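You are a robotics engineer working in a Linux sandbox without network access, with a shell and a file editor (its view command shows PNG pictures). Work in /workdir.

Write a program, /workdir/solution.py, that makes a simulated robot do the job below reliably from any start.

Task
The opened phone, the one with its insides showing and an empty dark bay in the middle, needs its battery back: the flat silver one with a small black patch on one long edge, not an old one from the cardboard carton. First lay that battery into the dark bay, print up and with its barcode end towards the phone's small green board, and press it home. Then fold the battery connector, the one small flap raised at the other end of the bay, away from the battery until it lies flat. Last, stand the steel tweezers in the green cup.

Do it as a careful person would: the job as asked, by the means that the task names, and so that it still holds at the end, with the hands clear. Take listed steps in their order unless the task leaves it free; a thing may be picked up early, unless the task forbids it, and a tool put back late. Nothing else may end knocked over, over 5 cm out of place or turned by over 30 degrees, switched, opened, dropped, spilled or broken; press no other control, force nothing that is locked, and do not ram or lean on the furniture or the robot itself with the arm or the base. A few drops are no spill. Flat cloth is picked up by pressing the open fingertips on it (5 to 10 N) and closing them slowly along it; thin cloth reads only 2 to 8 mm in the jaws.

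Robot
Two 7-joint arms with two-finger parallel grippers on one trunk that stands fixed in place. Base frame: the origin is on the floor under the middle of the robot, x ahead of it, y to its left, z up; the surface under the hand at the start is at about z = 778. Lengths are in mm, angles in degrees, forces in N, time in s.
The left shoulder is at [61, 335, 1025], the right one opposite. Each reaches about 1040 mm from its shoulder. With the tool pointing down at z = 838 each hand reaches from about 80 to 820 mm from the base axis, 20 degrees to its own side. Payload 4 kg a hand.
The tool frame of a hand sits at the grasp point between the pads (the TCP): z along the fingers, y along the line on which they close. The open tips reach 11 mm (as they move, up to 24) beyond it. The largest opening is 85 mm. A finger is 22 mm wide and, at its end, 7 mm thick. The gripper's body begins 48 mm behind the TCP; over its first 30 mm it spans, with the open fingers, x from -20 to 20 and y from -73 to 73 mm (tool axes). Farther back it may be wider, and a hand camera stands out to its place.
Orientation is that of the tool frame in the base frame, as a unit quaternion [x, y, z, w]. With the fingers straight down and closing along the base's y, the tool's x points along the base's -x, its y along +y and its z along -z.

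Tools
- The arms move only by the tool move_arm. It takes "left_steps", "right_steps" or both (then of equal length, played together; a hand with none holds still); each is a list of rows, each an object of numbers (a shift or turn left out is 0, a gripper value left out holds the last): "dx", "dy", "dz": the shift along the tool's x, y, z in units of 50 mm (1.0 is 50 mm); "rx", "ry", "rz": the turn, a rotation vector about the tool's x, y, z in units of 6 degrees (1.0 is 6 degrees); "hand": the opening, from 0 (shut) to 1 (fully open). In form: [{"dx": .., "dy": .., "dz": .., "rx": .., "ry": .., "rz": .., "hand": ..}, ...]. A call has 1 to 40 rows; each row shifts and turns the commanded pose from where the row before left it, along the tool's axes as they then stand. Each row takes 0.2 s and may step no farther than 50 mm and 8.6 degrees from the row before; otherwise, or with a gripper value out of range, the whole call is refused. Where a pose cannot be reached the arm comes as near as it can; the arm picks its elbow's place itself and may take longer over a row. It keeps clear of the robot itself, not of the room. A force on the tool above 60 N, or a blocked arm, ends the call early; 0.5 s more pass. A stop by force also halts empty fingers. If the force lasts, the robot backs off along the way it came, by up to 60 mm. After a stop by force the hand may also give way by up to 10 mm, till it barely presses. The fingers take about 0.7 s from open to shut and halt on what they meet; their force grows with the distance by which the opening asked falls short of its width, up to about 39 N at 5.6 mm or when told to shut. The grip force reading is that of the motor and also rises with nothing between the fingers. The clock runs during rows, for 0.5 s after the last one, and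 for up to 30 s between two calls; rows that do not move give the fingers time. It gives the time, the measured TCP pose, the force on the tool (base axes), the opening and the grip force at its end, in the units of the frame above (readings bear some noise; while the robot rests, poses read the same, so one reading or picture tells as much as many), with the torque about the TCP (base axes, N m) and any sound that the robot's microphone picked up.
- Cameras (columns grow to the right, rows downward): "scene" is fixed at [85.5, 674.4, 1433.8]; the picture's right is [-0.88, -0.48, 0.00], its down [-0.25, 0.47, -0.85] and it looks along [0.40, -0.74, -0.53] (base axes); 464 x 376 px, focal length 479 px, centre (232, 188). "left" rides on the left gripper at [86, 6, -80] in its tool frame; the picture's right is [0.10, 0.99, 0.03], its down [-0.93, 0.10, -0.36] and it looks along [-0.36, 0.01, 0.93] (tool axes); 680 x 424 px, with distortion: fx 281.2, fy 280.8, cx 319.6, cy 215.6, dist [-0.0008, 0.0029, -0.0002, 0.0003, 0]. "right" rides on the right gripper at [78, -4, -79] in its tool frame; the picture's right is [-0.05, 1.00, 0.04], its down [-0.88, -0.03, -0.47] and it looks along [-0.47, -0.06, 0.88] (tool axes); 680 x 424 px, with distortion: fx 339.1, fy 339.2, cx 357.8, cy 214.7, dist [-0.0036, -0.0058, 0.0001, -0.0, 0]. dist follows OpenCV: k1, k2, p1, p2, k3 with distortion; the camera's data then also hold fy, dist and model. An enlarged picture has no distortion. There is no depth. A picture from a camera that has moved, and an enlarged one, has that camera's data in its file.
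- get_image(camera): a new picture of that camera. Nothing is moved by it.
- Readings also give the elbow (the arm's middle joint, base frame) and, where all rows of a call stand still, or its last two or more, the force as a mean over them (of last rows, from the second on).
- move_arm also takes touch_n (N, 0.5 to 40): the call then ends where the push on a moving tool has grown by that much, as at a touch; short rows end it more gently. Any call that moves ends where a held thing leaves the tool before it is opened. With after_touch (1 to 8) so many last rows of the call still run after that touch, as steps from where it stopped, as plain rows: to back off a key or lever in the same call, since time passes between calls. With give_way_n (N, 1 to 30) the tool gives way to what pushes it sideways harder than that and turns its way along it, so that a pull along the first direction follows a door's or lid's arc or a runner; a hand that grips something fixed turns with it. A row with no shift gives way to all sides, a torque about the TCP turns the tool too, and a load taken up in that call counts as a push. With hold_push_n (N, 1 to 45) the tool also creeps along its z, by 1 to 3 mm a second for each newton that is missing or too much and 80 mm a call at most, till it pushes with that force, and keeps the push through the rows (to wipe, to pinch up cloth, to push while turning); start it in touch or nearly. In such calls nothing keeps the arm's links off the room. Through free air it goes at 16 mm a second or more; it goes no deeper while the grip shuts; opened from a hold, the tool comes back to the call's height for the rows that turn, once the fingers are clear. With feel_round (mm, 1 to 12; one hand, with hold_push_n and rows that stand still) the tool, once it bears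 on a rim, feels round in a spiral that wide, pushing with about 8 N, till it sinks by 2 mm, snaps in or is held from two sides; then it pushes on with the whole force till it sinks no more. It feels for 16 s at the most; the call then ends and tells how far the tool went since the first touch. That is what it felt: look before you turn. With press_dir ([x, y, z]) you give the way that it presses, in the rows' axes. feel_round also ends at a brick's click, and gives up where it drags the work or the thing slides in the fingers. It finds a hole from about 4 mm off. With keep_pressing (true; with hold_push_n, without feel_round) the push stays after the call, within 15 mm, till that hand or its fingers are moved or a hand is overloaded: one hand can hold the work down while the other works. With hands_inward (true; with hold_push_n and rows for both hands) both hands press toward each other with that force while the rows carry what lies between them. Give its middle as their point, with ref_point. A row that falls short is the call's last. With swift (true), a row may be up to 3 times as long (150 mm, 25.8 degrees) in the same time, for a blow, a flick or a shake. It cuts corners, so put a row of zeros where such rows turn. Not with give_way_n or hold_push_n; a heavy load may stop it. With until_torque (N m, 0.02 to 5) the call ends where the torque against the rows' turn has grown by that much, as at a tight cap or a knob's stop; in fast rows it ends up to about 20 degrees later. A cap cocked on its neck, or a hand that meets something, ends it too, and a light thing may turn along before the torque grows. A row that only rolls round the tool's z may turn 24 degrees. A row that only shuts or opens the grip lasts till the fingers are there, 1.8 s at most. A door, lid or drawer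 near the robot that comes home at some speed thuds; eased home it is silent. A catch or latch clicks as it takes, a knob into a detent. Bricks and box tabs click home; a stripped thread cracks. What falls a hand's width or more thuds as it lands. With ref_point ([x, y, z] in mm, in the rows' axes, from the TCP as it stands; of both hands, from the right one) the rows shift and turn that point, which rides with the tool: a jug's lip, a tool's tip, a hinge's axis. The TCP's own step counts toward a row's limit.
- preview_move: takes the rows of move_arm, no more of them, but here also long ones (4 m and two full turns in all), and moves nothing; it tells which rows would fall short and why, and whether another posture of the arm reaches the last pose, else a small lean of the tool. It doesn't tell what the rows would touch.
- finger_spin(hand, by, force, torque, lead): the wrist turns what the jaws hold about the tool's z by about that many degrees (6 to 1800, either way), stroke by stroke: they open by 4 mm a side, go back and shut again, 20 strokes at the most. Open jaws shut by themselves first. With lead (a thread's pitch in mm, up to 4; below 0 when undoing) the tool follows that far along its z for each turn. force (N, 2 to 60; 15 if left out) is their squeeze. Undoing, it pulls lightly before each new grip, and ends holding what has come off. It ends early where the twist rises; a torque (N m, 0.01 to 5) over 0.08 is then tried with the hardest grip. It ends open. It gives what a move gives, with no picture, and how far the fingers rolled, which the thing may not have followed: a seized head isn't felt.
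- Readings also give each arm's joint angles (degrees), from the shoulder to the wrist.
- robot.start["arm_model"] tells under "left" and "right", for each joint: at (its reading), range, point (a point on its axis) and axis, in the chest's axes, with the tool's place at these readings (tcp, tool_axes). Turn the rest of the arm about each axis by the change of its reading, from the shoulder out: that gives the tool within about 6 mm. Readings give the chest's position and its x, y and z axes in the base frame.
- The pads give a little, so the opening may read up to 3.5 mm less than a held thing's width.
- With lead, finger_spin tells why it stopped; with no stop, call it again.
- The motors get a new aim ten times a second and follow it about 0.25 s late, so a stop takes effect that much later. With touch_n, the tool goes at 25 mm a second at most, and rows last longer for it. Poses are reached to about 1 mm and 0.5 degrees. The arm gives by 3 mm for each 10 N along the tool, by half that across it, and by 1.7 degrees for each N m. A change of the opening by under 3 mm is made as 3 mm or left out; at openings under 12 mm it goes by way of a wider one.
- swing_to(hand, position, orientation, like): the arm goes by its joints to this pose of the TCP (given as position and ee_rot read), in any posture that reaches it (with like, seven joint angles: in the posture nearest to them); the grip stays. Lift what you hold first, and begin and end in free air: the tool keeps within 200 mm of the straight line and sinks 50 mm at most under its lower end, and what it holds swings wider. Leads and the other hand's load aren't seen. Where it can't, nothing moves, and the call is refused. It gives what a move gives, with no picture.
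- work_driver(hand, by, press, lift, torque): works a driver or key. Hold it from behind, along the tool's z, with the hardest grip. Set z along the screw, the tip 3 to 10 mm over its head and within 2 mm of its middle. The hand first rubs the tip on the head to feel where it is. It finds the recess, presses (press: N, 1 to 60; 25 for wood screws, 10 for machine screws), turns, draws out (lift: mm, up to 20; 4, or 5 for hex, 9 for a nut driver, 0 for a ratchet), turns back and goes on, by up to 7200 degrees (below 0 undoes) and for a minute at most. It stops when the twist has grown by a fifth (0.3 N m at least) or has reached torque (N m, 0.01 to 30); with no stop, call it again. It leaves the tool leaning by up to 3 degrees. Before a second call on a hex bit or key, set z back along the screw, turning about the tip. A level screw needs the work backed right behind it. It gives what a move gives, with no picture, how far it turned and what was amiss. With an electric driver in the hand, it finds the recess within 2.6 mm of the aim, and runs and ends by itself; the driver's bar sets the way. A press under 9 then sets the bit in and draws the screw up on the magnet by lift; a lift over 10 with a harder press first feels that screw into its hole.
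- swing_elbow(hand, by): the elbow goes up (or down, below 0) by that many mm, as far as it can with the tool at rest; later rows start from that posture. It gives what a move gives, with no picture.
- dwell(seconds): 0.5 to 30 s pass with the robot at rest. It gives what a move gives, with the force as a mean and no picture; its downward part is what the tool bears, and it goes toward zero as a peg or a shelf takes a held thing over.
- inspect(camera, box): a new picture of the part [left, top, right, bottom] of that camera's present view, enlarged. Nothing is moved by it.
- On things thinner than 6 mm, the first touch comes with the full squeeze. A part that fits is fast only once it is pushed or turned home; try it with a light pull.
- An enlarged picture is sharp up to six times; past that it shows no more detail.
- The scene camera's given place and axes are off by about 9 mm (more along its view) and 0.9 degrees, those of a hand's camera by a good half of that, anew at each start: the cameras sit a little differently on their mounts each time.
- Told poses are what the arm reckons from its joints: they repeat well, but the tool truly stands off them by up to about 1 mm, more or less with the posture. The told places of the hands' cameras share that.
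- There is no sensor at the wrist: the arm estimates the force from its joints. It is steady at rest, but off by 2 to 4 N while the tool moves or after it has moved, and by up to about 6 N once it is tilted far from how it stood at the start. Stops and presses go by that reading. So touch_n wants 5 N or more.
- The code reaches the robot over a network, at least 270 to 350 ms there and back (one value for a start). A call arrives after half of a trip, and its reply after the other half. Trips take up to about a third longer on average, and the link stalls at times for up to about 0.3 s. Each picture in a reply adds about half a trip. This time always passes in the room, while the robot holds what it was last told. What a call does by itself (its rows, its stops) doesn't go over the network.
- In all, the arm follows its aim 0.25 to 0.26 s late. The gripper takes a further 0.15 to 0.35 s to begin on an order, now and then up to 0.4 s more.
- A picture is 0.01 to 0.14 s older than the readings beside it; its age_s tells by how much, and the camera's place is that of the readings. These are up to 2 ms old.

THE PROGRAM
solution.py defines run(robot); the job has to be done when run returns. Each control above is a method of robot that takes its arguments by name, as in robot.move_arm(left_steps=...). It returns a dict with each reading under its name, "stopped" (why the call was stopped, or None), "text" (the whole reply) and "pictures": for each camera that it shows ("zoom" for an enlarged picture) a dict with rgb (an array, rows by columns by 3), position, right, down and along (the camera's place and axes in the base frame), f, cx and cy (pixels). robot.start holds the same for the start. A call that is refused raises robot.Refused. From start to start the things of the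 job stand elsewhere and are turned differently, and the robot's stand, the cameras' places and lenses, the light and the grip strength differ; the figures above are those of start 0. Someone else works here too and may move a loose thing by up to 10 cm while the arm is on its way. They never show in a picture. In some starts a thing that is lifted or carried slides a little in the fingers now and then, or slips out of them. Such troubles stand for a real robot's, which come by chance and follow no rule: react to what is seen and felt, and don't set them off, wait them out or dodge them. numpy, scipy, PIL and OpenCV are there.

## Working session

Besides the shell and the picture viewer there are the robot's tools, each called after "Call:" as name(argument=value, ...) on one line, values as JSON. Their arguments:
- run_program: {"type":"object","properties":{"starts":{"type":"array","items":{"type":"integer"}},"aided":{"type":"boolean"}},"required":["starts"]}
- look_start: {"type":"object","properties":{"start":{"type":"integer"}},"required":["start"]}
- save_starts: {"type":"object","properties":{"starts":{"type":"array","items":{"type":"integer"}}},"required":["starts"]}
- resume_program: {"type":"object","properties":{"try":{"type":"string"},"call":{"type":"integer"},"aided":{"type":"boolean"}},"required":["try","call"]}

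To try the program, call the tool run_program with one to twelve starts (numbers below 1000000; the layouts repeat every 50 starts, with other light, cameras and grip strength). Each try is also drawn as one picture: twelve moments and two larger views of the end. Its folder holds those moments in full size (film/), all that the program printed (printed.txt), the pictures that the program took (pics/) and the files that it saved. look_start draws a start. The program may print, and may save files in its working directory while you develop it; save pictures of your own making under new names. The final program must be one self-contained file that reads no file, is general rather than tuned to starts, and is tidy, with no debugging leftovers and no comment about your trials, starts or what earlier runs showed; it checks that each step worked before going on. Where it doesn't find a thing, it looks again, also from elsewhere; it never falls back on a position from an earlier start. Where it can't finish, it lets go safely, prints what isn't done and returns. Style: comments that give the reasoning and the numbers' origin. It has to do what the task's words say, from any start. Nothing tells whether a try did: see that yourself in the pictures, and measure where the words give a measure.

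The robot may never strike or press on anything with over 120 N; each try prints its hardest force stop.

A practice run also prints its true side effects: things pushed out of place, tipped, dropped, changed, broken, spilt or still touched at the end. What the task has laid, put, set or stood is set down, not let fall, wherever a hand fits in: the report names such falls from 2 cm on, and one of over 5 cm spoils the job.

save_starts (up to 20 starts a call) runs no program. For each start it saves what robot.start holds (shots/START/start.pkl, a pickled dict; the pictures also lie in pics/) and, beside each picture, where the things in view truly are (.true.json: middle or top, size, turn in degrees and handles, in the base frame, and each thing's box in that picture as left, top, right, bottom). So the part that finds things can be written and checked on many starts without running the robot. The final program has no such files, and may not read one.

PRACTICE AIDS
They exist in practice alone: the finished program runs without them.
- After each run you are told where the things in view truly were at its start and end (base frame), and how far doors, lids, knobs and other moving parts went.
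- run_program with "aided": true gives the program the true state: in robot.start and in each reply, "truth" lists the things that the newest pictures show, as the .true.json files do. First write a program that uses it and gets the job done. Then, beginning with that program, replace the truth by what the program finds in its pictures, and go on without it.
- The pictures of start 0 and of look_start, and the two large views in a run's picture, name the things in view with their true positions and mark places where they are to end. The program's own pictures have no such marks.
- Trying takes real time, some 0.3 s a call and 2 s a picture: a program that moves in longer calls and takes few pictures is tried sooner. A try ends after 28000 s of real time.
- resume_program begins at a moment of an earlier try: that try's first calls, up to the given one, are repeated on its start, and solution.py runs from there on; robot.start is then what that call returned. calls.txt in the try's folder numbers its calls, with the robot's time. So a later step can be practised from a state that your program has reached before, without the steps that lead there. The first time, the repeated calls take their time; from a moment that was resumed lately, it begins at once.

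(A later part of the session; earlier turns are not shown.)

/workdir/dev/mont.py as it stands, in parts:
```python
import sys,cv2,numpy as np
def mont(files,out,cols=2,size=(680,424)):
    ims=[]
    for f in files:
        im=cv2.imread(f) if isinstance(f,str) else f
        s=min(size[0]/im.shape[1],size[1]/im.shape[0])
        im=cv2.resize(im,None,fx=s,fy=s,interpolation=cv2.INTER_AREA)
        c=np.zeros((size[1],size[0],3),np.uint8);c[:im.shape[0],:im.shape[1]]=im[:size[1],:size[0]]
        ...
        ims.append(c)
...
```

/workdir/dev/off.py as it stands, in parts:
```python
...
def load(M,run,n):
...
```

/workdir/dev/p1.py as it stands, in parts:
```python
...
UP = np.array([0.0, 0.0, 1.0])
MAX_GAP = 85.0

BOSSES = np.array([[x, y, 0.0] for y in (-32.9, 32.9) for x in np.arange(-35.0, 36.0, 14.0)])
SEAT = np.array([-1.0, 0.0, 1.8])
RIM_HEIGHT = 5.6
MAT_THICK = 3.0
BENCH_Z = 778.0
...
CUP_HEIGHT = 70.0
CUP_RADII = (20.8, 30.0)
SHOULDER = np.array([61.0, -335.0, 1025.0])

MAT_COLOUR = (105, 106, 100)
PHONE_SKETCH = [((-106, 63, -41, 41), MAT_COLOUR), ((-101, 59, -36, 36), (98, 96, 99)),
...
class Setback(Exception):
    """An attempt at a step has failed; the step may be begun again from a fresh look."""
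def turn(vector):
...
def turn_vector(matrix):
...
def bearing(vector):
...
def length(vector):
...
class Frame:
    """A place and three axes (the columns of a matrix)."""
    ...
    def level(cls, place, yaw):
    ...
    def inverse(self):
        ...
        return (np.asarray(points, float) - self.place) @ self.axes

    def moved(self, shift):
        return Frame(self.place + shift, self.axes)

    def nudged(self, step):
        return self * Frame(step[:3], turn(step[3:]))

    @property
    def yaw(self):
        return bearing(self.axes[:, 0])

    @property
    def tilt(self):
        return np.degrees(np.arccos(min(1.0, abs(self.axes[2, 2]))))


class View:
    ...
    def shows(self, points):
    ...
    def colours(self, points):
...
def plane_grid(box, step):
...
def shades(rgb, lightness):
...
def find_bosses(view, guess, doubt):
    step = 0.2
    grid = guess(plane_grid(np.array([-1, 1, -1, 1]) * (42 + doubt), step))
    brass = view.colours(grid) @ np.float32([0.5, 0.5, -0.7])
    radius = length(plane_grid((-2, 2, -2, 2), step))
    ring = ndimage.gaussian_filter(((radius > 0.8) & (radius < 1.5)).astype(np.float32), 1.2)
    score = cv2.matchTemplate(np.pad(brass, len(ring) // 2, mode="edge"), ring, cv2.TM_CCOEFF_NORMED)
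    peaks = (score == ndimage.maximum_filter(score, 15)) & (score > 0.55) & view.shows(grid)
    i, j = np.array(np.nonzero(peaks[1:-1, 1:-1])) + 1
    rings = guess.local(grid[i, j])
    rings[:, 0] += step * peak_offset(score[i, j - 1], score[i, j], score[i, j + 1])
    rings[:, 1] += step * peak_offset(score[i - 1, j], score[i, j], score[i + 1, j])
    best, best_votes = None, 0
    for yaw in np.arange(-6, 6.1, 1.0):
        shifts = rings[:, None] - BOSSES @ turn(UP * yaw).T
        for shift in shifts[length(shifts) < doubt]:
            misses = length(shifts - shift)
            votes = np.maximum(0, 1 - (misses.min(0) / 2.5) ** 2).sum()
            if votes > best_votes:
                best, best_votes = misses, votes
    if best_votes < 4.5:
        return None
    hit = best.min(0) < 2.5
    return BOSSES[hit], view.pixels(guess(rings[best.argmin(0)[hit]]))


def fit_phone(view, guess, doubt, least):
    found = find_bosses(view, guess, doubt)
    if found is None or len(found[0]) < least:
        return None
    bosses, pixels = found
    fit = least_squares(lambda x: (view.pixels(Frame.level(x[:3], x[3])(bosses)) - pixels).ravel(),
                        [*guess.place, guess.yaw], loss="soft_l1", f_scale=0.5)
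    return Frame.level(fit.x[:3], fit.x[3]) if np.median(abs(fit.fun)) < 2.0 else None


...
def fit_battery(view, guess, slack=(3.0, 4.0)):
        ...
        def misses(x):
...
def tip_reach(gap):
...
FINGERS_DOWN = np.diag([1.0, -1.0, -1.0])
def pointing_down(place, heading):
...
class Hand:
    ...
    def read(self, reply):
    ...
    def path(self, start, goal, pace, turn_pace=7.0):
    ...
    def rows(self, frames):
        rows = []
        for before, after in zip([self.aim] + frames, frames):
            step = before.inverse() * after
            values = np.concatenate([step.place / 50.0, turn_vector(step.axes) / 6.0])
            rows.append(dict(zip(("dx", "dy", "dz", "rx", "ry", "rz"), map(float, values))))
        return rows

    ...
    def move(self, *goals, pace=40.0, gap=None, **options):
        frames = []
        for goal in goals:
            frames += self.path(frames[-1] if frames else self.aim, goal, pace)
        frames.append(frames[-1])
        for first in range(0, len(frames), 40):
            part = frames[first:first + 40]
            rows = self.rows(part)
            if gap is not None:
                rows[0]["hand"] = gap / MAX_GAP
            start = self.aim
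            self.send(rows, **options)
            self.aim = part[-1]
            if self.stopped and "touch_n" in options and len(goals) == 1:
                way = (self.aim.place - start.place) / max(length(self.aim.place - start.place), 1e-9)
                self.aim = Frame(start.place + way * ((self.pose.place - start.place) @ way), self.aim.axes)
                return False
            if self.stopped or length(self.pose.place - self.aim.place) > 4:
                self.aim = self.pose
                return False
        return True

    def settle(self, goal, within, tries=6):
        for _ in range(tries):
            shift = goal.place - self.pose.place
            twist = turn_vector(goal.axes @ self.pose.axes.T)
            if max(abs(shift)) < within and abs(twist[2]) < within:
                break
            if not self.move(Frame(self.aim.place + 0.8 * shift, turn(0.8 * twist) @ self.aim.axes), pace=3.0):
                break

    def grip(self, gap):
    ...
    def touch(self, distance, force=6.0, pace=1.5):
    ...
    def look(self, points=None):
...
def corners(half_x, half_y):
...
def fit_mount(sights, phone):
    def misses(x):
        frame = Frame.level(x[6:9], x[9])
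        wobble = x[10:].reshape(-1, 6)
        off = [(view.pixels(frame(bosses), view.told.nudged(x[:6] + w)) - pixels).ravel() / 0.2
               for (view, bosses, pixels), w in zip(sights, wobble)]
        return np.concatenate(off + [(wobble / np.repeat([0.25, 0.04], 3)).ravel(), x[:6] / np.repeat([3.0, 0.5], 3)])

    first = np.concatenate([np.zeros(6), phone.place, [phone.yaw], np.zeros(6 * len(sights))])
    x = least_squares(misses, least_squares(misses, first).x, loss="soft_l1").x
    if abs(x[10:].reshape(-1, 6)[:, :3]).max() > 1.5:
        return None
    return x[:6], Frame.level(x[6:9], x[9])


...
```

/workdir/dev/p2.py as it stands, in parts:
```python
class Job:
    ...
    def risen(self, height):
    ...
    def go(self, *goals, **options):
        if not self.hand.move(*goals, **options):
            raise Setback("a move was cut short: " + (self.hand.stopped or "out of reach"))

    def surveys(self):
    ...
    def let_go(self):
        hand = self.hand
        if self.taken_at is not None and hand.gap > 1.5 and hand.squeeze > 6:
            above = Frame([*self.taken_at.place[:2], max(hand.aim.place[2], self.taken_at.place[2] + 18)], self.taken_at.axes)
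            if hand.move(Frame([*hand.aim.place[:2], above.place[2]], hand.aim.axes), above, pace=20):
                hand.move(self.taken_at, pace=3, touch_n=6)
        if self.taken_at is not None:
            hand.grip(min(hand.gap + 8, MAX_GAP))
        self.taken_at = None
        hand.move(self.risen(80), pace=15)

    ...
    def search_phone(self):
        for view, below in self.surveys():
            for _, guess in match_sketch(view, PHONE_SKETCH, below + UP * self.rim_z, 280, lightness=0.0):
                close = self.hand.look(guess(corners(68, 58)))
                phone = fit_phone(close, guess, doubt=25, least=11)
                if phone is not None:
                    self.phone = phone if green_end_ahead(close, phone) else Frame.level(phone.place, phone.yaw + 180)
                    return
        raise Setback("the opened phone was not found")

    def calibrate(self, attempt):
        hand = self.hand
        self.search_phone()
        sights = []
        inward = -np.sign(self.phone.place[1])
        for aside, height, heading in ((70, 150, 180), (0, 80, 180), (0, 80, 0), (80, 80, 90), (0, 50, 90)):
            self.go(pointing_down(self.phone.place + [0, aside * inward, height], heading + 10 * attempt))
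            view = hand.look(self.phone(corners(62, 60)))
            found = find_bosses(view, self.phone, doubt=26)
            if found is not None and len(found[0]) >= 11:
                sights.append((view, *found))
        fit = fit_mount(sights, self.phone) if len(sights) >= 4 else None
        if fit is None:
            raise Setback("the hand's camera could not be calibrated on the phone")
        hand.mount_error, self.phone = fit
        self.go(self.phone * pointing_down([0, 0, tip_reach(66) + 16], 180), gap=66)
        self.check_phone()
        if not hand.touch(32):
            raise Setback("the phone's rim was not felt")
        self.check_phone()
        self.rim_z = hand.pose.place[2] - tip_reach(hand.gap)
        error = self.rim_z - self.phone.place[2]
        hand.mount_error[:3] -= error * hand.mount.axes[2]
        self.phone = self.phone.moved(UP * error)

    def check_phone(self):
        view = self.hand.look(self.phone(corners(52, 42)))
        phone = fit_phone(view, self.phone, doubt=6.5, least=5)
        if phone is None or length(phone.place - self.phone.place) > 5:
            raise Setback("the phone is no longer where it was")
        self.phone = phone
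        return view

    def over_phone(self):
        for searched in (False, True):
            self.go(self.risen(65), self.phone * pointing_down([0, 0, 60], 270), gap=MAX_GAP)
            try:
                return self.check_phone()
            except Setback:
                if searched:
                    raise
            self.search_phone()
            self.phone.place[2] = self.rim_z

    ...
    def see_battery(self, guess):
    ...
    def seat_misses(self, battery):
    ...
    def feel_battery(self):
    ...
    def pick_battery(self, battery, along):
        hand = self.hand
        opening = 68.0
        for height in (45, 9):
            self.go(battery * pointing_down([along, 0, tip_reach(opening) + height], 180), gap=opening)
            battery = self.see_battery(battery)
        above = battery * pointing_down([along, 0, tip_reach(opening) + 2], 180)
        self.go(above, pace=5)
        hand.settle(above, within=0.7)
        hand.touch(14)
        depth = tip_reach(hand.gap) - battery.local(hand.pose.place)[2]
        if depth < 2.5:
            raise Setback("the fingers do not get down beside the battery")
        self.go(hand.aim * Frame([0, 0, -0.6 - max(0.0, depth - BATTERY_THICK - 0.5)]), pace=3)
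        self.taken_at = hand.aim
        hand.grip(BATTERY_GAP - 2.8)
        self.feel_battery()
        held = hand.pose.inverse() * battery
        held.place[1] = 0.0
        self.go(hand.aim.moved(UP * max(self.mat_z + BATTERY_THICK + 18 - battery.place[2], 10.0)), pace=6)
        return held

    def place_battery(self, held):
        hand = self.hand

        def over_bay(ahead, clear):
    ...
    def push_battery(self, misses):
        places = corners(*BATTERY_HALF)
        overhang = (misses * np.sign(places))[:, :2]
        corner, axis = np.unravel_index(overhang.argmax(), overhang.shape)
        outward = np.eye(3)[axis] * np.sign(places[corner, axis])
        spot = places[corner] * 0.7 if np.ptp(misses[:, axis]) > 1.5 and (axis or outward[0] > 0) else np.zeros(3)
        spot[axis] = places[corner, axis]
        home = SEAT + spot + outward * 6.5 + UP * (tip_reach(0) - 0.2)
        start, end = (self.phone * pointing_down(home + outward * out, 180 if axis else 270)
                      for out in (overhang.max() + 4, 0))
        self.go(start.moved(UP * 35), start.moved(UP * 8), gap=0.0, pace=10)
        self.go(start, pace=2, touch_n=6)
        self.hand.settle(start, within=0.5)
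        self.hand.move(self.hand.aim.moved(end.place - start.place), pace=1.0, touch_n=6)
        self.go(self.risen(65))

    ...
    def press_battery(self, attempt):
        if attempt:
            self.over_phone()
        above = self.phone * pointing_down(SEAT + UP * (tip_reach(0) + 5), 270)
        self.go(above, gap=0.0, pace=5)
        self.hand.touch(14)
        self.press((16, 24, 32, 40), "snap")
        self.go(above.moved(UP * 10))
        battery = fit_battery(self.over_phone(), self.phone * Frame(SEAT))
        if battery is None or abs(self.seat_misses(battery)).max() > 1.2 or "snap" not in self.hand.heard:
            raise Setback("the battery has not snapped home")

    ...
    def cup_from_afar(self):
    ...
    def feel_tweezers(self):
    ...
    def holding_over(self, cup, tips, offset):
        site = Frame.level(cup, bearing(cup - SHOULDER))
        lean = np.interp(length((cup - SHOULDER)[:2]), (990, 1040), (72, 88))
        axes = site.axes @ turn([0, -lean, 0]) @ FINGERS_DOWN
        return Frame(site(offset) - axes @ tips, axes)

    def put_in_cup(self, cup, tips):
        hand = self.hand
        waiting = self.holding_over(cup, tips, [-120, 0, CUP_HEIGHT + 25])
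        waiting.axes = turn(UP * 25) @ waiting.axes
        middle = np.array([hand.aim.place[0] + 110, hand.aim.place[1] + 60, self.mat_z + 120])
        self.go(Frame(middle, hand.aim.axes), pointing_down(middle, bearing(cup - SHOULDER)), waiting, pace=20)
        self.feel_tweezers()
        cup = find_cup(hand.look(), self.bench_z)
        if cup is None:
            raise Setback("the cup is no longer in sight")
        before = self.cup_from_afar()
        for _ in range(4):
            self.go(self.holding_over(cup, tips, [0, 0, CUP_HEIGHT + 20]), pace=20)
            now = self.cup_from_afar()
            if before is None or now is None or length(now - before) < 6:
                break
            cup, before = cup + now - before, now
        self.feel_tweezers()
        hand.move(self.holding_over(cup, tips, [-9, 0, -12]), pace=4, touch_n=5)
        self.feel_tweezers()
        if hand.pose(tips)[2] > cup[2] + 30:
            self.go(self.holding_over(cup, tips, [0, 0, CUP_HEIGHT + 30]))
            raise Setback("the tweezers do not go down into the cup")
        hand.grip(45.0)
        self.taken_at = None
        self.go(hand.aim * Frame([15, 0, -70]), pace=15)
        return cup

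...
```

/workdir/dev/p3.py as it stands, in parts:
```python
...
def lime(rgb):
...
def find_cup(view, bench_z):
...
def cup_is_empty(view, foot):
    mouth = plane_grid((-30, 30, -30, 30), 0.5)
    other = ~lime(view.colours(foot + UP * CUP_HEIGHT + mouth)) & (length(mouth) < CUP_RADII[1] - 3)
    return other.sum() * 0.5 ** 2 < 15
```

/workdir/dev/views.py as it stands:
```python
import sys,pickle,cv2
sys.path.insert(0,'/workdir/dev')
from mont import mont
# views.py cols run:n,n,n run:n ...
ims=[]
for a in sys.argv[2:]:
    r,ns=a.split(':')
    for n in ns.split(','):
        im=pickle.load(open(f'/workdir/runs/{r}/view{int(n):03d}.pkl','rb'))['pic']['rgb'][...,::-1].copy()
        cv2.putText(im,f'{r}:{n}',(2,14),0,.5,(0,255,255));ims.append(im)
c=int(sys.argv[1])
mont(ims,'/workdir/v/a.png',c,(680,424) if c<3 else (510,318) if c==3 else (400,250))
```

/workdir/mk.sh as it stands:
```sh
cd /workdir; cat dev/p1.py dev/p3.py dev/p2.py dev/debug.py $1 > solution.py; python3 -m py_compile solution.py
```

View /workdir/v/a.png

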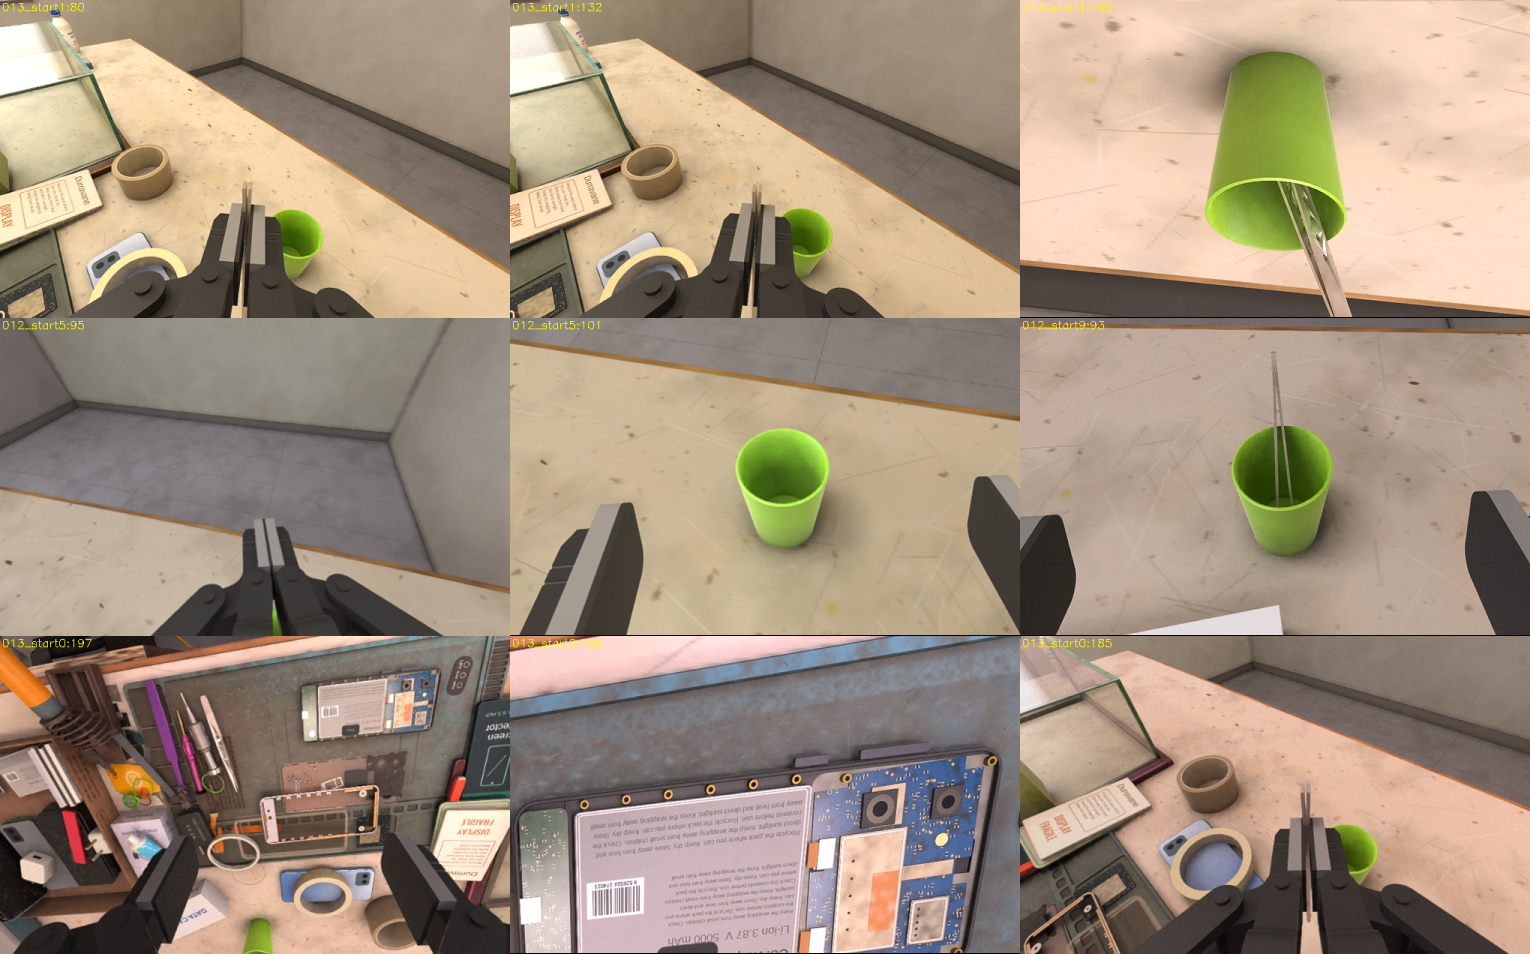

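```bash
cd /workdir && python3 - <<'E'
import json
for s in range(20):
    T={}
    for c in ('scene','left','right'):
        for t in json.load(open(f'shots/{s}/pics/000_{c}.true.json'))['things']: T[t['name']]=t
    p=T['opened phone'];f=T.get('battery connector')
    g=[t for n,t in T.items() if 'glass' in n or 'case' in n]
    print(s,p['centre'],p.get('size'),f and {k:f[k] for k in f if k not in('name','box')},T['green cup']['centre'],[(t['name'],t['centre']) for t in g][:1])
E
dev/lg 013_start5 140 | sed -n '/place_battery/,/push_battery/p' | head -50
```

```text
0 [419.0, 134.0, 784.0] [161.0, 72.0, 6.0] {'centre': [440.0, 156.0, 792.0], 'handles': [[440.0, 155.0, 794.0]], 'moves': 'turns', 'axis': [1.0, 0.06, 0.0], 'pivot': [440.0, 156.0, 786.0], 'now': 96.0, 'shut_open': [0.0, 100.0]} [833.0, -25.0, 813.0] []
1 [482.0, 111.0, 782.0] [161.0, 72.0, 6.0] {'centre': [506.0, 129.0, 790.0], 'handles': [[506.0, 129.0, 792.0]], 'moves': 'turns', 'axis': [1.0, -0.07, 0.0], 'pivot': [506.0, 130.0, 784.0], 'now': 99.7, 'shut_open': [0.0, 100.0]} [935.0, -36.0, 811.0] []
2 [481.0, 73.0, 793.0] [161.0, 72.0, 6.0] None [893.0, -180.0, 822.0] []
3 [421.0, 138.0, 788.0] [161.0, 72.0, 6.0] {'centre': [443.0, 159.0, 796.0], 'handles': [[443.0, 159.0, 798.0]], 'moves': 'turns', 'axis': [1.0, 0.03, 0.0], 'pivot': [443.0, 159.0, 790.0], 'now': 91.0, 'shut_open': [0.0, 100.0]} [918.0, -107.0, 817.0] []
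4 [420.0, 60.0, 779.0] [161.0, 72.0, 6.0] {'centre': [444.0, 79.0, 787.0], 'handles': [[444.0, 79.0, 789.0]], 'moves': 'turns', 'axis': [1.0, -0.06, 0.0], 'pivot': [443.0, 79.0, 781.0], 'now': 88.1, 'shut_open': [0.0, 100.0]} [862.0, -46.0, 808.0] []
5 [454.0, 145.0, 777.0] [161.0, 72.0, 6.0] {'centre': [476.0, 164.0, 785.0], 'handles': [[476.0, 164.0, 787.0]], 'moves': 'turns', 'axis': [1.0, -0.01, 0.0], 'pivot': [476.0, 165.0, 779.0], 'now': 93.5, 'shut_open': [0.0, 100.0]} [981.0, -18.0, 806.0] []
6 [451.0, 21.0, 794.0] [161.0, 72.0, 6.0] {'centre': [476.0, 37.0, 802.0], 'handles': [[476.0, 37.0, 804.0]], 'moves': 'turns', 'axis': [0.99, -0.15, 0.0], 'pivot': [476.0, 37.0, 796.0], 'now': 96.0, 'shut_open': [0.0, 100.0]} [786.0, -193.0, 823.0] []
7 [464.0, 66.0, 795.0] [161.0, 72.0, 6.0] {'centre': [486.0, 87.0, 803.0], 'handles': [[486.0, 87.0, 805.0]], 'moves': 'turns', 'axis': [1.0, 0.01, 0.0], 'pivot': [486.0, 86.0, 797.0], 'now': 86.7, 'shut_open': [0.0, 100.0]} [908.0, -140.0, 824.0] []
8 [426.0, 99.0, 791.0] [161.0, 72.0, 6.0] {'centre': [446.0, 121.0, 800.0], 'handles': [[446.0, 121.0, 801.0]], 'moves': 'turns', 'axis': [1.0, 0.08, 0.0], 'pivot': [446.0, 121.0, 794.0], 'now': 92.2, 'shut_open': [0.0, 100.0]} [954.0, -63.0, 821.0] []
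9 [479.0, 91.0, 780.0] [161.0, 72.0, 6.0] {'centre': [503.0, 109.0, 788.0], 'handles': [[503.0, 109.0, 790.0]], 'moves': 'turns', 'axis': [1.0, -0.09, 0.0], 'pivot': [503.0, 109.0, 782.0], 'now': 88.6, 'shut_open': [0.0, 100.0]} [902.0, -317.0, 809.0] []
10 [407.0, 154.0, 793.0] [161.0, 72.0, 6.0] {'centre': [428.0, 174.0, 801.0], 'handles': [[428.0, 174.0, 803.0]], 'moves': 'turns', 'axis': [1.0, 0.01, 0.0], 'pivot': [428.0, 175.0, 795.0], 'now': 99.6, 'shut_open': [0.0, 100.0]} [838.0, -27.0, 822.0] []
11 [401.0, 50.0, 791.0] [161.0, 72.0, 6.0] {'centre': [425.0, 67.0, 799.0], 'handles': [[425.0, 67.0, 801.0]], 'moves': 'turns', 'axis': [0.99, -0.11, 0.0], 'pivot': [425.0, 68.0, 793.0], 'now': 96.0, 'shut_open': [0.0, 100.0]} [825.0, -272.0, 820.0] []
12 [329.0, 110.0, 781.0] [161.0, 72.0, 6.0] {'centre': [352.0, 130.0, 790.0], 'handles': [[352.0, 130.0, 791.0]], 'moves': 'turns', 'axis': [1.0, -0.02, 0.0], 'pivot': [352.0, 130.0, 784.0], 'now': 88.8, 'shut_open': [0.0, 100.0]} [870.0, -62.0, 811.0] []
13 [404.0, 93.0, 788.0] [161.0, 72.0, 6.0] {'centre': [428.0, 110.0, 796.0], 'handles': [[428.0, 110.0, 798.0]], 'moves': 'turns', 'axis': [0.99, -0.1, 0.0], 'pivot': [428.0, 111.0, 790.0], 'now': 99.4, 'shut_open': [0.0, 100.0]} [804.0, -94.0, 817.0] []
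14 [400.0, 81.0, 792.0] [161.0, 72.0, 6.0] {'centre': [424.0, 99.0, 800.0], 'handles': [[424.0, 99.0, 802.0]], 'moves': 'turns', 'axis': [0.99, -0.1, 0.0], 'pivot': [424.0, 99.0, 794.0], 'now': 93.3, 'shut_open': [0.0, 100.0]} [841.0, -230.0, 821.0] []
15 [461.0, 89.0, 788.0] [161.0, 72.0, 6.0] None [803.0, -59.0, 817.0] []
16 [460.0, 141.0, 786.0] [161.0, 72.0, 6.0] {'centre': [483.0, 160.0, 795.0], 'handles': [[483.0, 160.0, 796.0]], 'moves': 'turns', 'axis': [1.0, -0.01, 0.0], 'pivot': [483.0, 161.0, 789.0], 'now': 96.0, 'shut_open': [0.0, 100.0]} [913.0, -165.0, 815.0] []
17 [455.0, 118.0, 783.0] [161.0, 72.0, 6.0] {'centre': [475.0, 140.0, 791.0], 'handles': [[475.0, 139.0, 793.0]], 'moves': 'turns', 'axis': [1.0, 0.08, 0.0], 'pivot': [475.0, 140.0, 785.0], 'now': 96.0, 'shut_open': [0.0, 100.0]} [922.0, 137.0, 812.0] []
18 [468.0, 22.0, 794.0] [161.0, 72.0, 6.0] {'centre': [491.0, 39.0, 802.0], 'handles': [[491.0, 39.0, 804.0]], 'moves': 'turns', 'axis': [1.0, -0.08, 0.0], 'pivot': [491.0, 40.0, 796.0], 'now': 98.7, 'shut_open': [0.0, 100.0]} [873.0, -177.0, 823.0] []
19 [440.0, 117.0, 783.0] [161.0, 72.0, 6.0] {'centre': [463.0, 136.0, 791.0], 'handles': [[463.0, 136.0, 793.0]], 'moves': 'turns', 'axis': [1.0, -0.04, 0.0], 'pivot': [463.0, 136.0, 785.0], 'now': 90.4, 'shut_open': [0.0, 100.0]} [842.0, 30.0, 812.0] []
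== place_battery <0.36 0.00 14.05 y-179.84 t0.18>
TRUTH phone battery [441.0, 17.0, 792.0] -> [452.0, 76.0, 793.0] -90.00 0
#36 r t74 [452.1, 76.8, 810.3] F [-0.4, -0.8, -2.1] g 61.90 20.80
fit_phone view37 <453.44 124.78 779.17 y-90.30 t0.00> -> <453.38 124.69 779.17 y-90.31 t0.00>
fit_battery view38 <452.08 77.18 796.25 y-90.32 t0.29> -> <452.06 77.13 795.73 y-90.17 t0.41>
== seat_misses <452.06 77.13 795.73 y-90.17 t0.41>
= seat_misses [[48.64 -1.16 15.06] [48.49 -1.16 15.02] [48.64 -0.97 14.5] [48.49 -0.97 14.46]]
TRUTH phone battery [452.0, 76.0, 794.0] -> [452.0, 124.0, 782.0] -90.00 0
#39 r t80 [452.1, 125.2, 799.0] F [-0.8, -0.9, -1.2] g 61.90 20.70
#40 r t81 [453.5, 125.4, 800.0] F [-0.2, -1.4, -0.9] g 61.90 20.60
#41 r t82 [453.9, 125.4, 799.7] F [-0.7, -0.6, -0.2] g 61.90 21.50
#42 r t83 [453.9, 126.2, 798.7] F [-0.2, 0.4, 0.1] g 61.90 20.90
#43 r t85 [453.2, 125.1, 799.5] F [0.1, 0.4, -1.5] g 61.90 20.80
#44 r t86 [453.3, 125.0, 799.2] F [-0.8, 0.2, -1.6] g 61.90 21.50
#45 r t87 [453.2, 124.8, 799.0] F [-0.9, -0.3, -2.3] g 61.90 20.70
fit_battery view46 <453.18 125.15 784.43 y-90.17 t0.49> -> <452.96 125.31 784.33 y-90.16 t0.49>
== seat_misses <452.96 125.31 784.33 y-90.16 t0.49>
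= seat_misses [[0.46 -0.53 3.71] [0.3 -0.53 3.68] [0.46 -0.32 3.04] [0.3 -0.32 3.01]]
#47 r t89 [453.7, 126.2, 798.7] F [-0.7, -0.1, -1.3] g 61.90 20.70
#48 r t90 [453.1, 125.2, 799.9] F [-1.3, -1.0, -2.3] g 61.90 20.70
#49 r t92 [454.3, 125.2, 798.8] F [-1.8, -1.2, -1.9] g 61.90 21.20
#50 r t93 [453.2, 126.2, 799.0] F [-0.8, -0.4, -2.1] g 61.90 21.00
#51 r t94 [453.5, 124.9, 799.8] F [-1.1, -0.1, -2.5] g 61.90 20.30
#52 r t96 [454.1, 126.0, 799.4] F [-0.7, 0.5, -2.5] g 61.90 20.50
fit_battery view53 <453.88 126.33 784.73 y-90.16 t0.24> -> <454.02 126.03 784.42 y-90.17 t0.19>
== seat_misses <454.02 126.03 784.42 y-90.17 t0.19>
= seat_misses [[-0.27 0.54 3.29] [-0.42 0.54 3.41] [-0.27 0.73 3.49] [-0.42 0.73 3.62]]
#54 r t97 [453.4, 125.1, 798.9] F [-0.3, 0.9, -1.8] g 61.90 21.20
#55 r t99 [453.6, 124.9, 798.7] F [-0.7, 1.3, -0.8] g 61.90 21.20
#56 r t100 [453.3, 126.5, 799.6] F [-0.1, -0.7, -2.3] g 61.90 21.10
#57 r t101 [453.6, 125.0, 799.6] F [-0.1, -0.5, -1.3] g 61.90 20.50
#58 r t102 [452.8, 125.6, 799.3] F [0.6, -0.6, -1.4] g 61.90 20.80
#59 r t104 [454.2, 126.1, 798.8] F [0.5, -0.4, -1.2] g 61.90 20.20
fit_battery view60 <454.14 126.16 783.82 y-90.09 t0.21> -> <454.06 126.38 784.09 y-90.15 t0.18>
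== seat_misses <454.06 126.38 784.09 y-90.15 t0.18>
= seat_misses [[-0.6 0.56 2.96] [-0.78 0.56 3.11] [-0.6 0.79 3.13] [-0.78 0.79 3.28]]
#61 r t106 [453.9, 125.6, 798.9] F [1.0, 0.2, -1.6] g 61.90 21.00
#62 r t107 [452.7, 125.3, 799.2] F [0.0, -0.6, -1.7] g 61.90 20.70
#63 r t108 [453.8, 124.7, 799.0] F [-0.2, -0.7, -1.4] g 61.90 20.70
TRUTH opened phone [453.0, 144.0, 777.0] -> [450.0, 145.0, 777.0] -92.00 0
#64 r t110 [453.7, 125.6, 799.7] F [0.2, -0.3, -1.5] g 61.90 20.90
#65 r t111 [453.9, 125.5, 800.1] F [0.2, -0.5, -1.6] g 61.90 20.90
#66 r t112 [453.8, 125.5, 798.7] F [0.6, -0.5, -1.3] g 61.90 20.90
fit_battery view67 <453.66 125.78 783.99 y-90.23 t0.19> -> <453.68 125.82 783.92 y-90.16 t0.17>
== seat_misses <453.68 125.82 783.92 y-90.16 t0.17>
= seat_misses [[-0.06 0.2 2.8] [-0.22 0.2 2.95] [-0.06 0.4 2.94] [-0.22 0.4 3.08]]
#68 r t114 [453.9, 125.5, 798.8] F [0.7, 0.2, -0.8] g 68.30 0.00
#69 r t118 [452.8, 123.8, 838.8] F [-0.8, -0.4, -1.1] g 85.10 0.10
fit_phone view70 <453.38 124.69 779.17 y-90.31 t0.00> -> <448.73 125.66 779.19 y-92.05 t0.00>
match_sketch view70 -> [(0.68, <456.26 126.16 780.99 y-90.00 t0.00>), (0.45, <456.26 124.16 780.99 y90.00 t0.00>), (0.42, <463.01 116.98 780
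```

```bash
cd /workdir && grep -H "cup_is_empty" runs/013_start{5,6,2}/log.txt | grep False | cut -c1-90; python3 - <<'E'
import sys;sys.path.insert(0,'dev')
from off import *
import p1 as M
for s in range(20):
    d=pickle.load(open(f'/workdir/shots/{s}/start.pkl','rb'));v=M.View(d['pictures']['right'],np.zeros(6))
    pose=M.Frame(d['right_position'],M.Rotation.from_quat(d['right_ee_rot']).as_matrix());m=pose.inverse()*v.told
    tilt=np.degrees(np.arctan2(-m.axes[0,2],m.axes[2,2]));top=tilt-np.degrees(np.arctan(v.centre[1]/v.focal[1]))
    print(s,m.place,'tilt %.0f top %.0f'%(tilt,top),v.focal[0].round(),v.centre,'edge at 60: %.0f'%(m.place[0]-np.tan(np.radians(top))*(60-m.place[2])))
E
```

```text
runs/013_start5/log.txt:cup_is_empty view153 -> False (0.0s)
runs/013_start6/log.txt:cup_is_empty view269 -> False (0.0s)
0 [ 76.08  -3.9  -79.5 ] tilt 28 top -4 339.0 [357.8 214.7] edge at 60: 87
1 [ 79.35   0.6  -76.96] tilt 24 top -10 310.0 [324.9 212. ] edge at 60: 104
2 [ 79.29   3.52 -71.6 ] tilt 27 top -11 279.0 [353.2 217.1] edge at 60: 105
3 [ 79.3   0.8 -77.3] tilt 25 top -9 307.0 [330.9 208. ] edge at 60: 100
4 [ 83.89   4.73 -81.59] tilt 29 top -4 310.0 [342.9 199.3] edge at 60: 93
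5 [ 82.35  -5.27 -81.28] tilt 25 top -11 292.0 [340.3 211.6] edge at 60: 110
6 [ 79.1  -2.1 -77.4] tilt 24 top -12 276.0 [337.1 199.3] edge at 60: 109
7 [ 80.5   0.  -77.4] tilt 26 top -5 340.0 [340.2 202.8] edge at 60: 92
8 [ 76.31   2.59 -78.61] tilt 22 top -10 342.0 [352.7 207.2] edge at 60: 100
9 [ 78.41   2.64 -76.1 ] tilt 21 top -14 309.0 [337.8 214.6] edge at 60: 111
10 [ 79.76  -0.76 -79.84] tilt 27 top -9 297.0 [326.9 215. ] edge at 60: 102
11 [ 76.1    1.25 -81.2 ] tilt 29 top -7 295.0 [332.8 212.9] edge at 60: 92
12 [ 82.9  -2.1 -77.9] tilt 21 top -12 307.0 [345.3 200.7] edge at 60: 111
13 [ 81.7  -1.9 -79.1] tilt 27 top -11 272.0 [334.1 209.7] edge at 60: 108
14 [ 76.7    0.55 -75.9 ] tilt 30 top -5 307.0 [334.3 212.6] edge at 60: 88
15 [ 79.79   7.06 -76.  ] tilt 29 top -4 323.0 [348.4 213.6] edge at 60: 90
16 [ 78.4   5.3 -78.5] tilt 24 top -11 300.0 [345.1 211.3] edge at 60: 105
17 [ 81.61  -2.54 -76.1 ] tilt 24 top -11 290.0 [338.8 199.3] edge at 60: 107
18 [ 78.   6. -75.] tilt 21 top -14 310.0 [345.7 218.1] edge at 60: 112
19 [ 82.7    2.03 -77.7 ] tilt 21 top -15 287.0 [340.  209.8] edge at 60: 120
```

```bash
cd /workdir && python3 dev/views.py 3 013_start5:153 013_start6:269,163 013_start0:89 013_start1:89,142
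```

```text
(no output)
```

View /workdir/v/a.png

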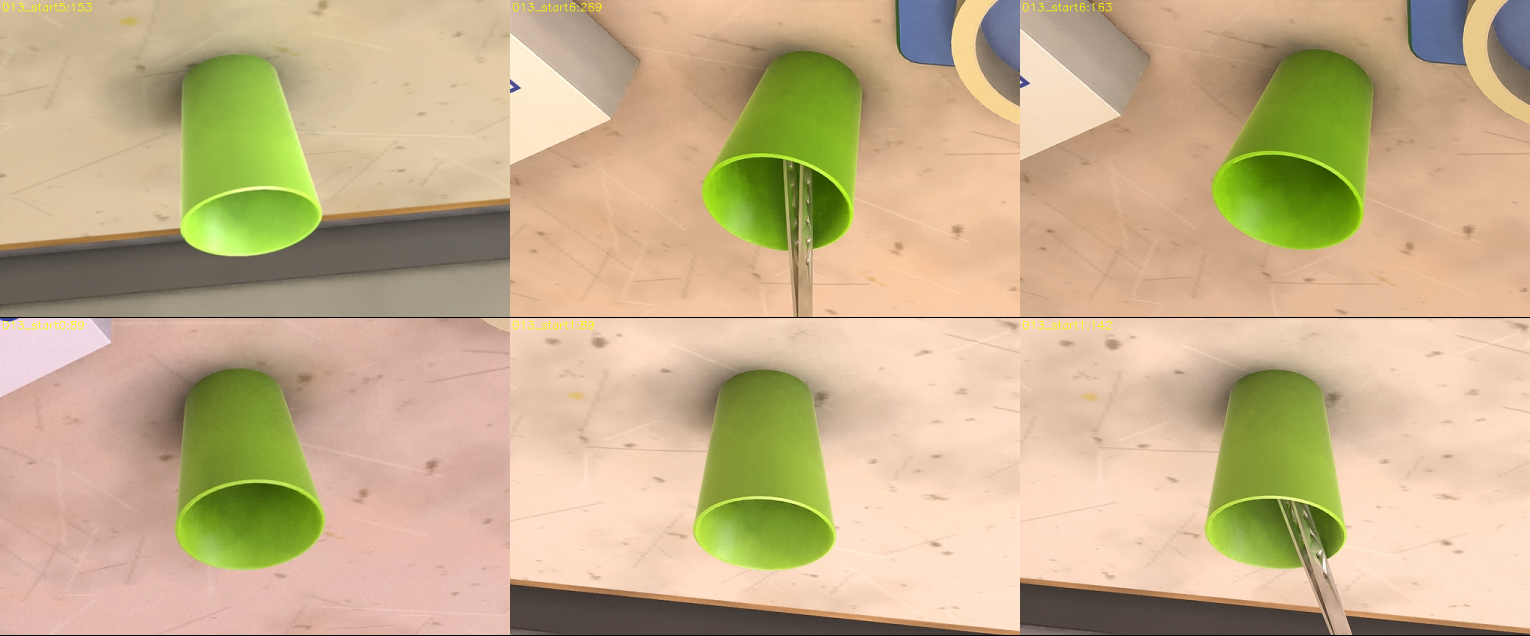

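```bash
cd /workdir && cat dev/p1.py dev/p3.py > /tmp/lib.py && python3 - <<'E'
import sys;sys.path.insert(0,'dev');sys.path.insert(0,'/tmp')
from off import *
import lib as M
from lib import *
def sharp(view, foot):
    mouth = plane_grid((-30, 30, -30, 30), 0.5)
    green = shades(view.colours(foot + UP * CUP_HEIGHT + mouth), 1.0)
    edges = length(ndimage.gaussian_gradient_magnitude(green, 1.5, axes=(0, 1))) / 0.5
    return np.percentile(edges[length(mouth) < 21],[50,90,95,98])
for run,ns,z in (('013_start5',[153],770.6),('013_start6',[269,163,189,268],787.4),('013_start0',[89,114,64],778.7),('013_start1',[89,142,141],775),('012_start5',[101],770.6),('012_start9',[93],774)):
    for n in ns:
        v=load(M,run,n);c=find_cup(v,z)
        print(run,n,c,None if c is None else sharp(v,c)*100)
E
```

```text
013_start5 153 [980.98 -16.73 770.6 ] [1.51 5.2  6.77 9.38]
013_start6 269 [ 785.21 -192.96  787.4 ] [ 7.43 28.59 42.11 52.8 ]
013_start6 163 [ 785.38 -192.47  787.4 ] [ 2.99 10.03 11.73 13.54]
013_start6 189 [ 785.68 -194.39  787.4 ] [ 3.25  7.55  9.16 11.54]
013_start6 268 [ 786.06 -194.89  787.4 ] [ 6.17 25.24 35.98 41.21]
013_start0 89 [834.24 -24.74 778.7 ] [2.18 5.67 7.17 8.61]
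013_start0 114 [833.86 -24.35 778.7 ] [2.2  5.81 7.48 8.97]
013_start0 64 [834.47 -25.39 778.7 ] [2.57 5.12 6.31 7.17]
013_start1 89 [936.74 -33.79 775.  ] [1.45 5.37 6.84 8.17]
013_start1 142 [935.5  -34.72 775.  ] [ 3.76 19.46 25.48 30.75]
013_start1 141 [934.71 -35.33 775.  ] [ 3.98 23.22 31.58 36.94]
012_start5 101 [980.62 -16.83 770.6 ] [1.52 2.92 3.46 4.42]
012_start9 93 [ 902.54 -316.93  774.  ] [ 3.94 40.31 45.34 48.72]
```

```bash
cd /workdir && python3 - <<'E'
import re
def sub(path, old, new):
    s=open(path).read(); assert s.count(old)==1,(path,old,s.count(old)); open(path,'w').write(s.replace(old,new))
p1,p2,p3='dev/p1.py','dev/p2.py','dev/p3.py'
sub(p3,'''    other = ~lime(view.colours(foot + UP * CUP_HEIGHT + mouth)) & (length(mouth) < CUP_RADII[1] - 3)
    return other.sum() * 0.5 ** 2 < 15''','''    inside = cv2.GaussianBlur(shades(view.colours(foot + UP * CUP_HEIGHT + mouth), 1.0), (0, 0), 1.5)
    slope = length(np.hypot(*np.gradient(inside, 0.5, axis=(0, 1))))
    return np.percentile(slope[length(mouth) < CUP_RADII[0]], 95) < 0.16''')
sub(p1,'''def fit_phone(view, guess, doubt, least):
    found = find_bosses(view, guess, doubt)
    if found is None or len(found[0]) < least:
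        return None
    bosses, pixels = found
    fit =''','''def track_bosses(view, guess):
    step = 0.1
    cells = plane_grid((-2.2, 2.2, 0.2, 2.2), step)
    arc = ndimage.gaussian_filter(np.float32(abs(length(cells) - 1.15) < 0.35), 0.2 / step)
    grid = plane_grid((-4.2, 4.2, -1.3, 3.7), step)
    hit, seen = [], []
    for boss in BOSSES:
        outward = [1, np.sign(boss[1]), 1]
        score = cv2.matchTemplate(view.colours(guess(boss + grid * outward)) @ BRASS, arc, cv2.TM_CCOEFF_NORMED)
        best = np.unravel_index(score.argmax(), score.shape)
        seen.append(guess(boss + (grid[best] - cells[0, 0]) * outward))
        hit.append(score[best] > 0.7 and view.shows(seen[-1]))
    return BOSSES[hit], view.pixels(seen)[hit]


def fit_phone(view, guess, found, least):
    bosses, pixels = found
    if len(bosses) < least:
        return None
    fit =''')
sub(p1,"view.colours(grid) @ np.float32([0.5, 0.5, -0.7])","view.colours(grid) @ BRASS")
sub(p1,"MAT_COLOUR = ","BRASS = np.float32([0.5, 0.5, -0.7])\nMAT_COLOUR = ")
sub(p1,'''    if best_votes < 4.5:
        return None
''','''    if best_votes < 4.5:
        return BOSSES[:0], np.zeros((0, 2))
''')
sub(p1,'''            if self.stopped or length(self.pose.place - self.aim.place) > 4:
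                self.aim = self.pose
                return False
        return True

    def settle(self, goal, within, tries=6):
        for _ in range(tries):
            shift = goal.place - self.pose.place
            twist = turn_vector(goal.axes @ self.pose.axes.T)
            if max(abs(shift)) < within and abs(twist[2]) < within:
                break
            if not self.move(Frame(self.aim.place + 0.8 * shift, turn(0.8 * twist) @ self.aim.axes), pace=3.0):
                break
''','''            if self.stopped or length(self.pose.place - self.aim.place) > 4:
                self.aim = self.pose
                return False
            self.aim = self.aim.nudged(0.3 * self.aim.step_to(self.pose))
        return True

    def settle(self, goal, within, tries=6):
        for _ in range(tries):
            step = self.pose.step_to(goal)
            if all(abs(step) < [within, within, 0.8, 1.0, 1.0, 0.8 * within]):
                break
            if not self.move(self.aim.nudged(0.7 * step), pace=3.0):
                break
''')
sub(p1,'''    @property
    def yaw(self):''','''    def step_to(self, other):
        step = self.inverse() * other
        return np.concatenate([step.place, turn_vector(step.axes)])

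    @property
    def yaw(self):''')
sub(p1,'''            step = before.inverse() * after
            values = np.concatenate([step.place / 50.0, turn_vector(step.axes) / 6.0])
''','''            values = before.step_to(after) / np.repeat([50.0, 6.0], 3)
''')
sub(p1,'''x[:6] / np.repeat([3.0, 0.5], 3)])''','''x[:6] / MOUNT_DOUBT,
                                     [(x[8] - BENCH_Z - MAT_THICK - RIM_HEIGHT) / 6.0]])''')
sub(p1,"MAX_GAP = 85.0\n","MAX_GAP = 85.0\nMOUNT_DOUBT = np.array([3.0, 3.0, 12.0, 0.5, 0.5, 0.5])\n")

sub(p2,'''        if not self.hand.move(*goals, **options):
            raise Setback("a move was cut short: " + (self.hand.stopped or "out of reach"))
''','''        hand = self.hand
        if not hand.move(*goals, **options) and (hand.stopped or not hand.move(goals[-1], **options)):
            raise Setback("a move was cut short: " + (hand.stopped or "out of reach"))
''')
sub(p2,"fit_phone(close, guess, doubt=25, least=11)","fit_phone(close, guess, find_bosses(close, guess, doubt=25), least=11)")
sub(p2,"fit_phone(view, self.phone, doubt=6.5, least=5)","fit_phone(view, self.phone, find_bosses(view, self.phone, doubt=6.5), least=5)")
s=open(p2).read()
a=s.index("        self.search_phone()\n        sights = []"); b=s.index("        self.check_phone()\n        self.rim_z =")
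s=s[:a]+'''        hand.mount_error = np.zeros(6)
        self.search_phone()
        sights = []
        inward = -np.sign(self.phone.place[1])
        for aside, height, heading in ((70, 150, 180), (0, 85, 180), (80, 85, 90), (0, 85, 0), (0, 55, 90)):
            x, y, _ = self.phone.place
            self.go(pointing_down([x, y + aside * inward, self.rim_z + height], heading + 10 * attempt))
            view = hand.look(self.phone(corners(62, 60)))
            bosses, pixels = find_bosses(view, self.phone, doubt=26)
            if len(bosses) >= 11:
                sights.append((view, bosses, pixels))
                hand.mount_error, self.phone = fit_mount(sights, self.phone)
        if len(sights) < 4:
            raise Setback("the phone was not seen from enough sides")
        self.go(pointing_down([*self.phone.place[:2], self.rim_z + tip_reach(66) + 19], self.phone.yaw + 180), gap=66)
        self.check_phone()
        if not hand.touch(38):
            raise Setback("the phone's rim was not felt")
'''+s[b:]
open(p2,'w').write(s)
sub(p1,'''.max() > 1.5:
        return None
''','''.max() > 1.5:
        raise Setback("the phone has moved between two pictures")
''')
sub(p2,'''            self.go(self.risen(65), self.phone * pointing_down([0, 0, 60], 270), gap=MAX_GAP)
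''','''            self.go(self.risen(65), self.phone * pointing_down([0, 36, 60], 270))
            self.hand.grip(MAX_GAP)
''')
sub(p2,'''            self.feel_battery()
            battery = self.see_battery(hand.pose * held)
            held = hand.pose.inverse() * battery
            if abs(self.seat_misses(battery)[:, :2]).max() < 0.25 + 0.05 * round_:
                break
            if not round_:
                self.go(over_bay(4, 10), over_bay(4, 1.8), over_bay(0, 1.2), pace=4)
            hand.settle(over_bay(0, 0.8), within=0.21)
''','''            hand.settle(over_bay(0, 1.5), within=0.22, tries=10 if round_ else 0)
            self.feel_battery()
            view = hand.look(self.phone(corners(48, 41)))
            phone = fit_phone(view, self.phone, track_bosses(view, self.phone), least=4)
            battery = fit_battery(view, hand.pose * held)
            if phone is None or battery is None:
                raise Setback("the phone or the battery has shifted")
            self.phone, held = phone, hand.pose.inverse() * battery
            if abs(self.seat_misses(battery)[:, :2]).max() < 0.25 + 0.04 * round_:
                break
''')
sub(p2,'''        self.check_phone()
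        for round_ in range(7):
''','''        self.check_phone()
        self.feel_battery()
        held = hand.pose.inverse() * self.see_battery(hand.pose * held)
        self.go(over_bay(4, 10), over_bay(4, 2), over_bay(0, 1.5), pace=4)
        for round_ in range(8):
''')
sub(p2,'''        corner, axis = np.unravel_index(overhang.argmax(), overhang.shape)
''','''        sides = np.sign(places[:, :2])
        raised = sides * (misses[:, 2] @ sides) / 4
        corner, axis = np.unravel_index((overhang + 2 * raised).argmax(), overhang.shape)
''')
sub(p2,"outward * 6.5 +","outward * 5.8 +")
sub(p2,"for out in (overhang.max() + 4, 0))","for out in (overhang.max() + 5, 0))")
sub(p2,'''        self.go(above, gap=0.0, pace=5)
''','''        self.hand.grip(0.0)
        self.go(above.moved(UP * 15), above, pace=15)
''')
s=open(p2).read()
a=s.index("        waiting = self.holding_over("); b=s.index("        before = self.cup_from_afar()")
s=s[:a]+'''        site = Frame.level(cup, bearing(cup - SHOULDER))
        middle = np.array([hand.aim.place[0] + 110, hand.aim.place[1] + 60, self.mat_z + 120])
        self.go(Frame(middle, hand.aim.axes), pointing_down(middle, site.yaw + 40), pace=20)
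        for swing in (40, -40):
            self.go(site * Frame([-140, 0, 170], turn(UP * swing) @ turn([0, -62, 0]) @ FINGERS_DOWN), pace=20)
            self.feel_tweezers()
            cup = find_cup(hand.look(), self.bench_z)
            if cup is not None:
                break
        else:
            raise Setback("the cup is no longer in sight")
'''+s[b:]
open(p2,'w').write(s)
E
bash mk.sh
```

```text
(no output)
```

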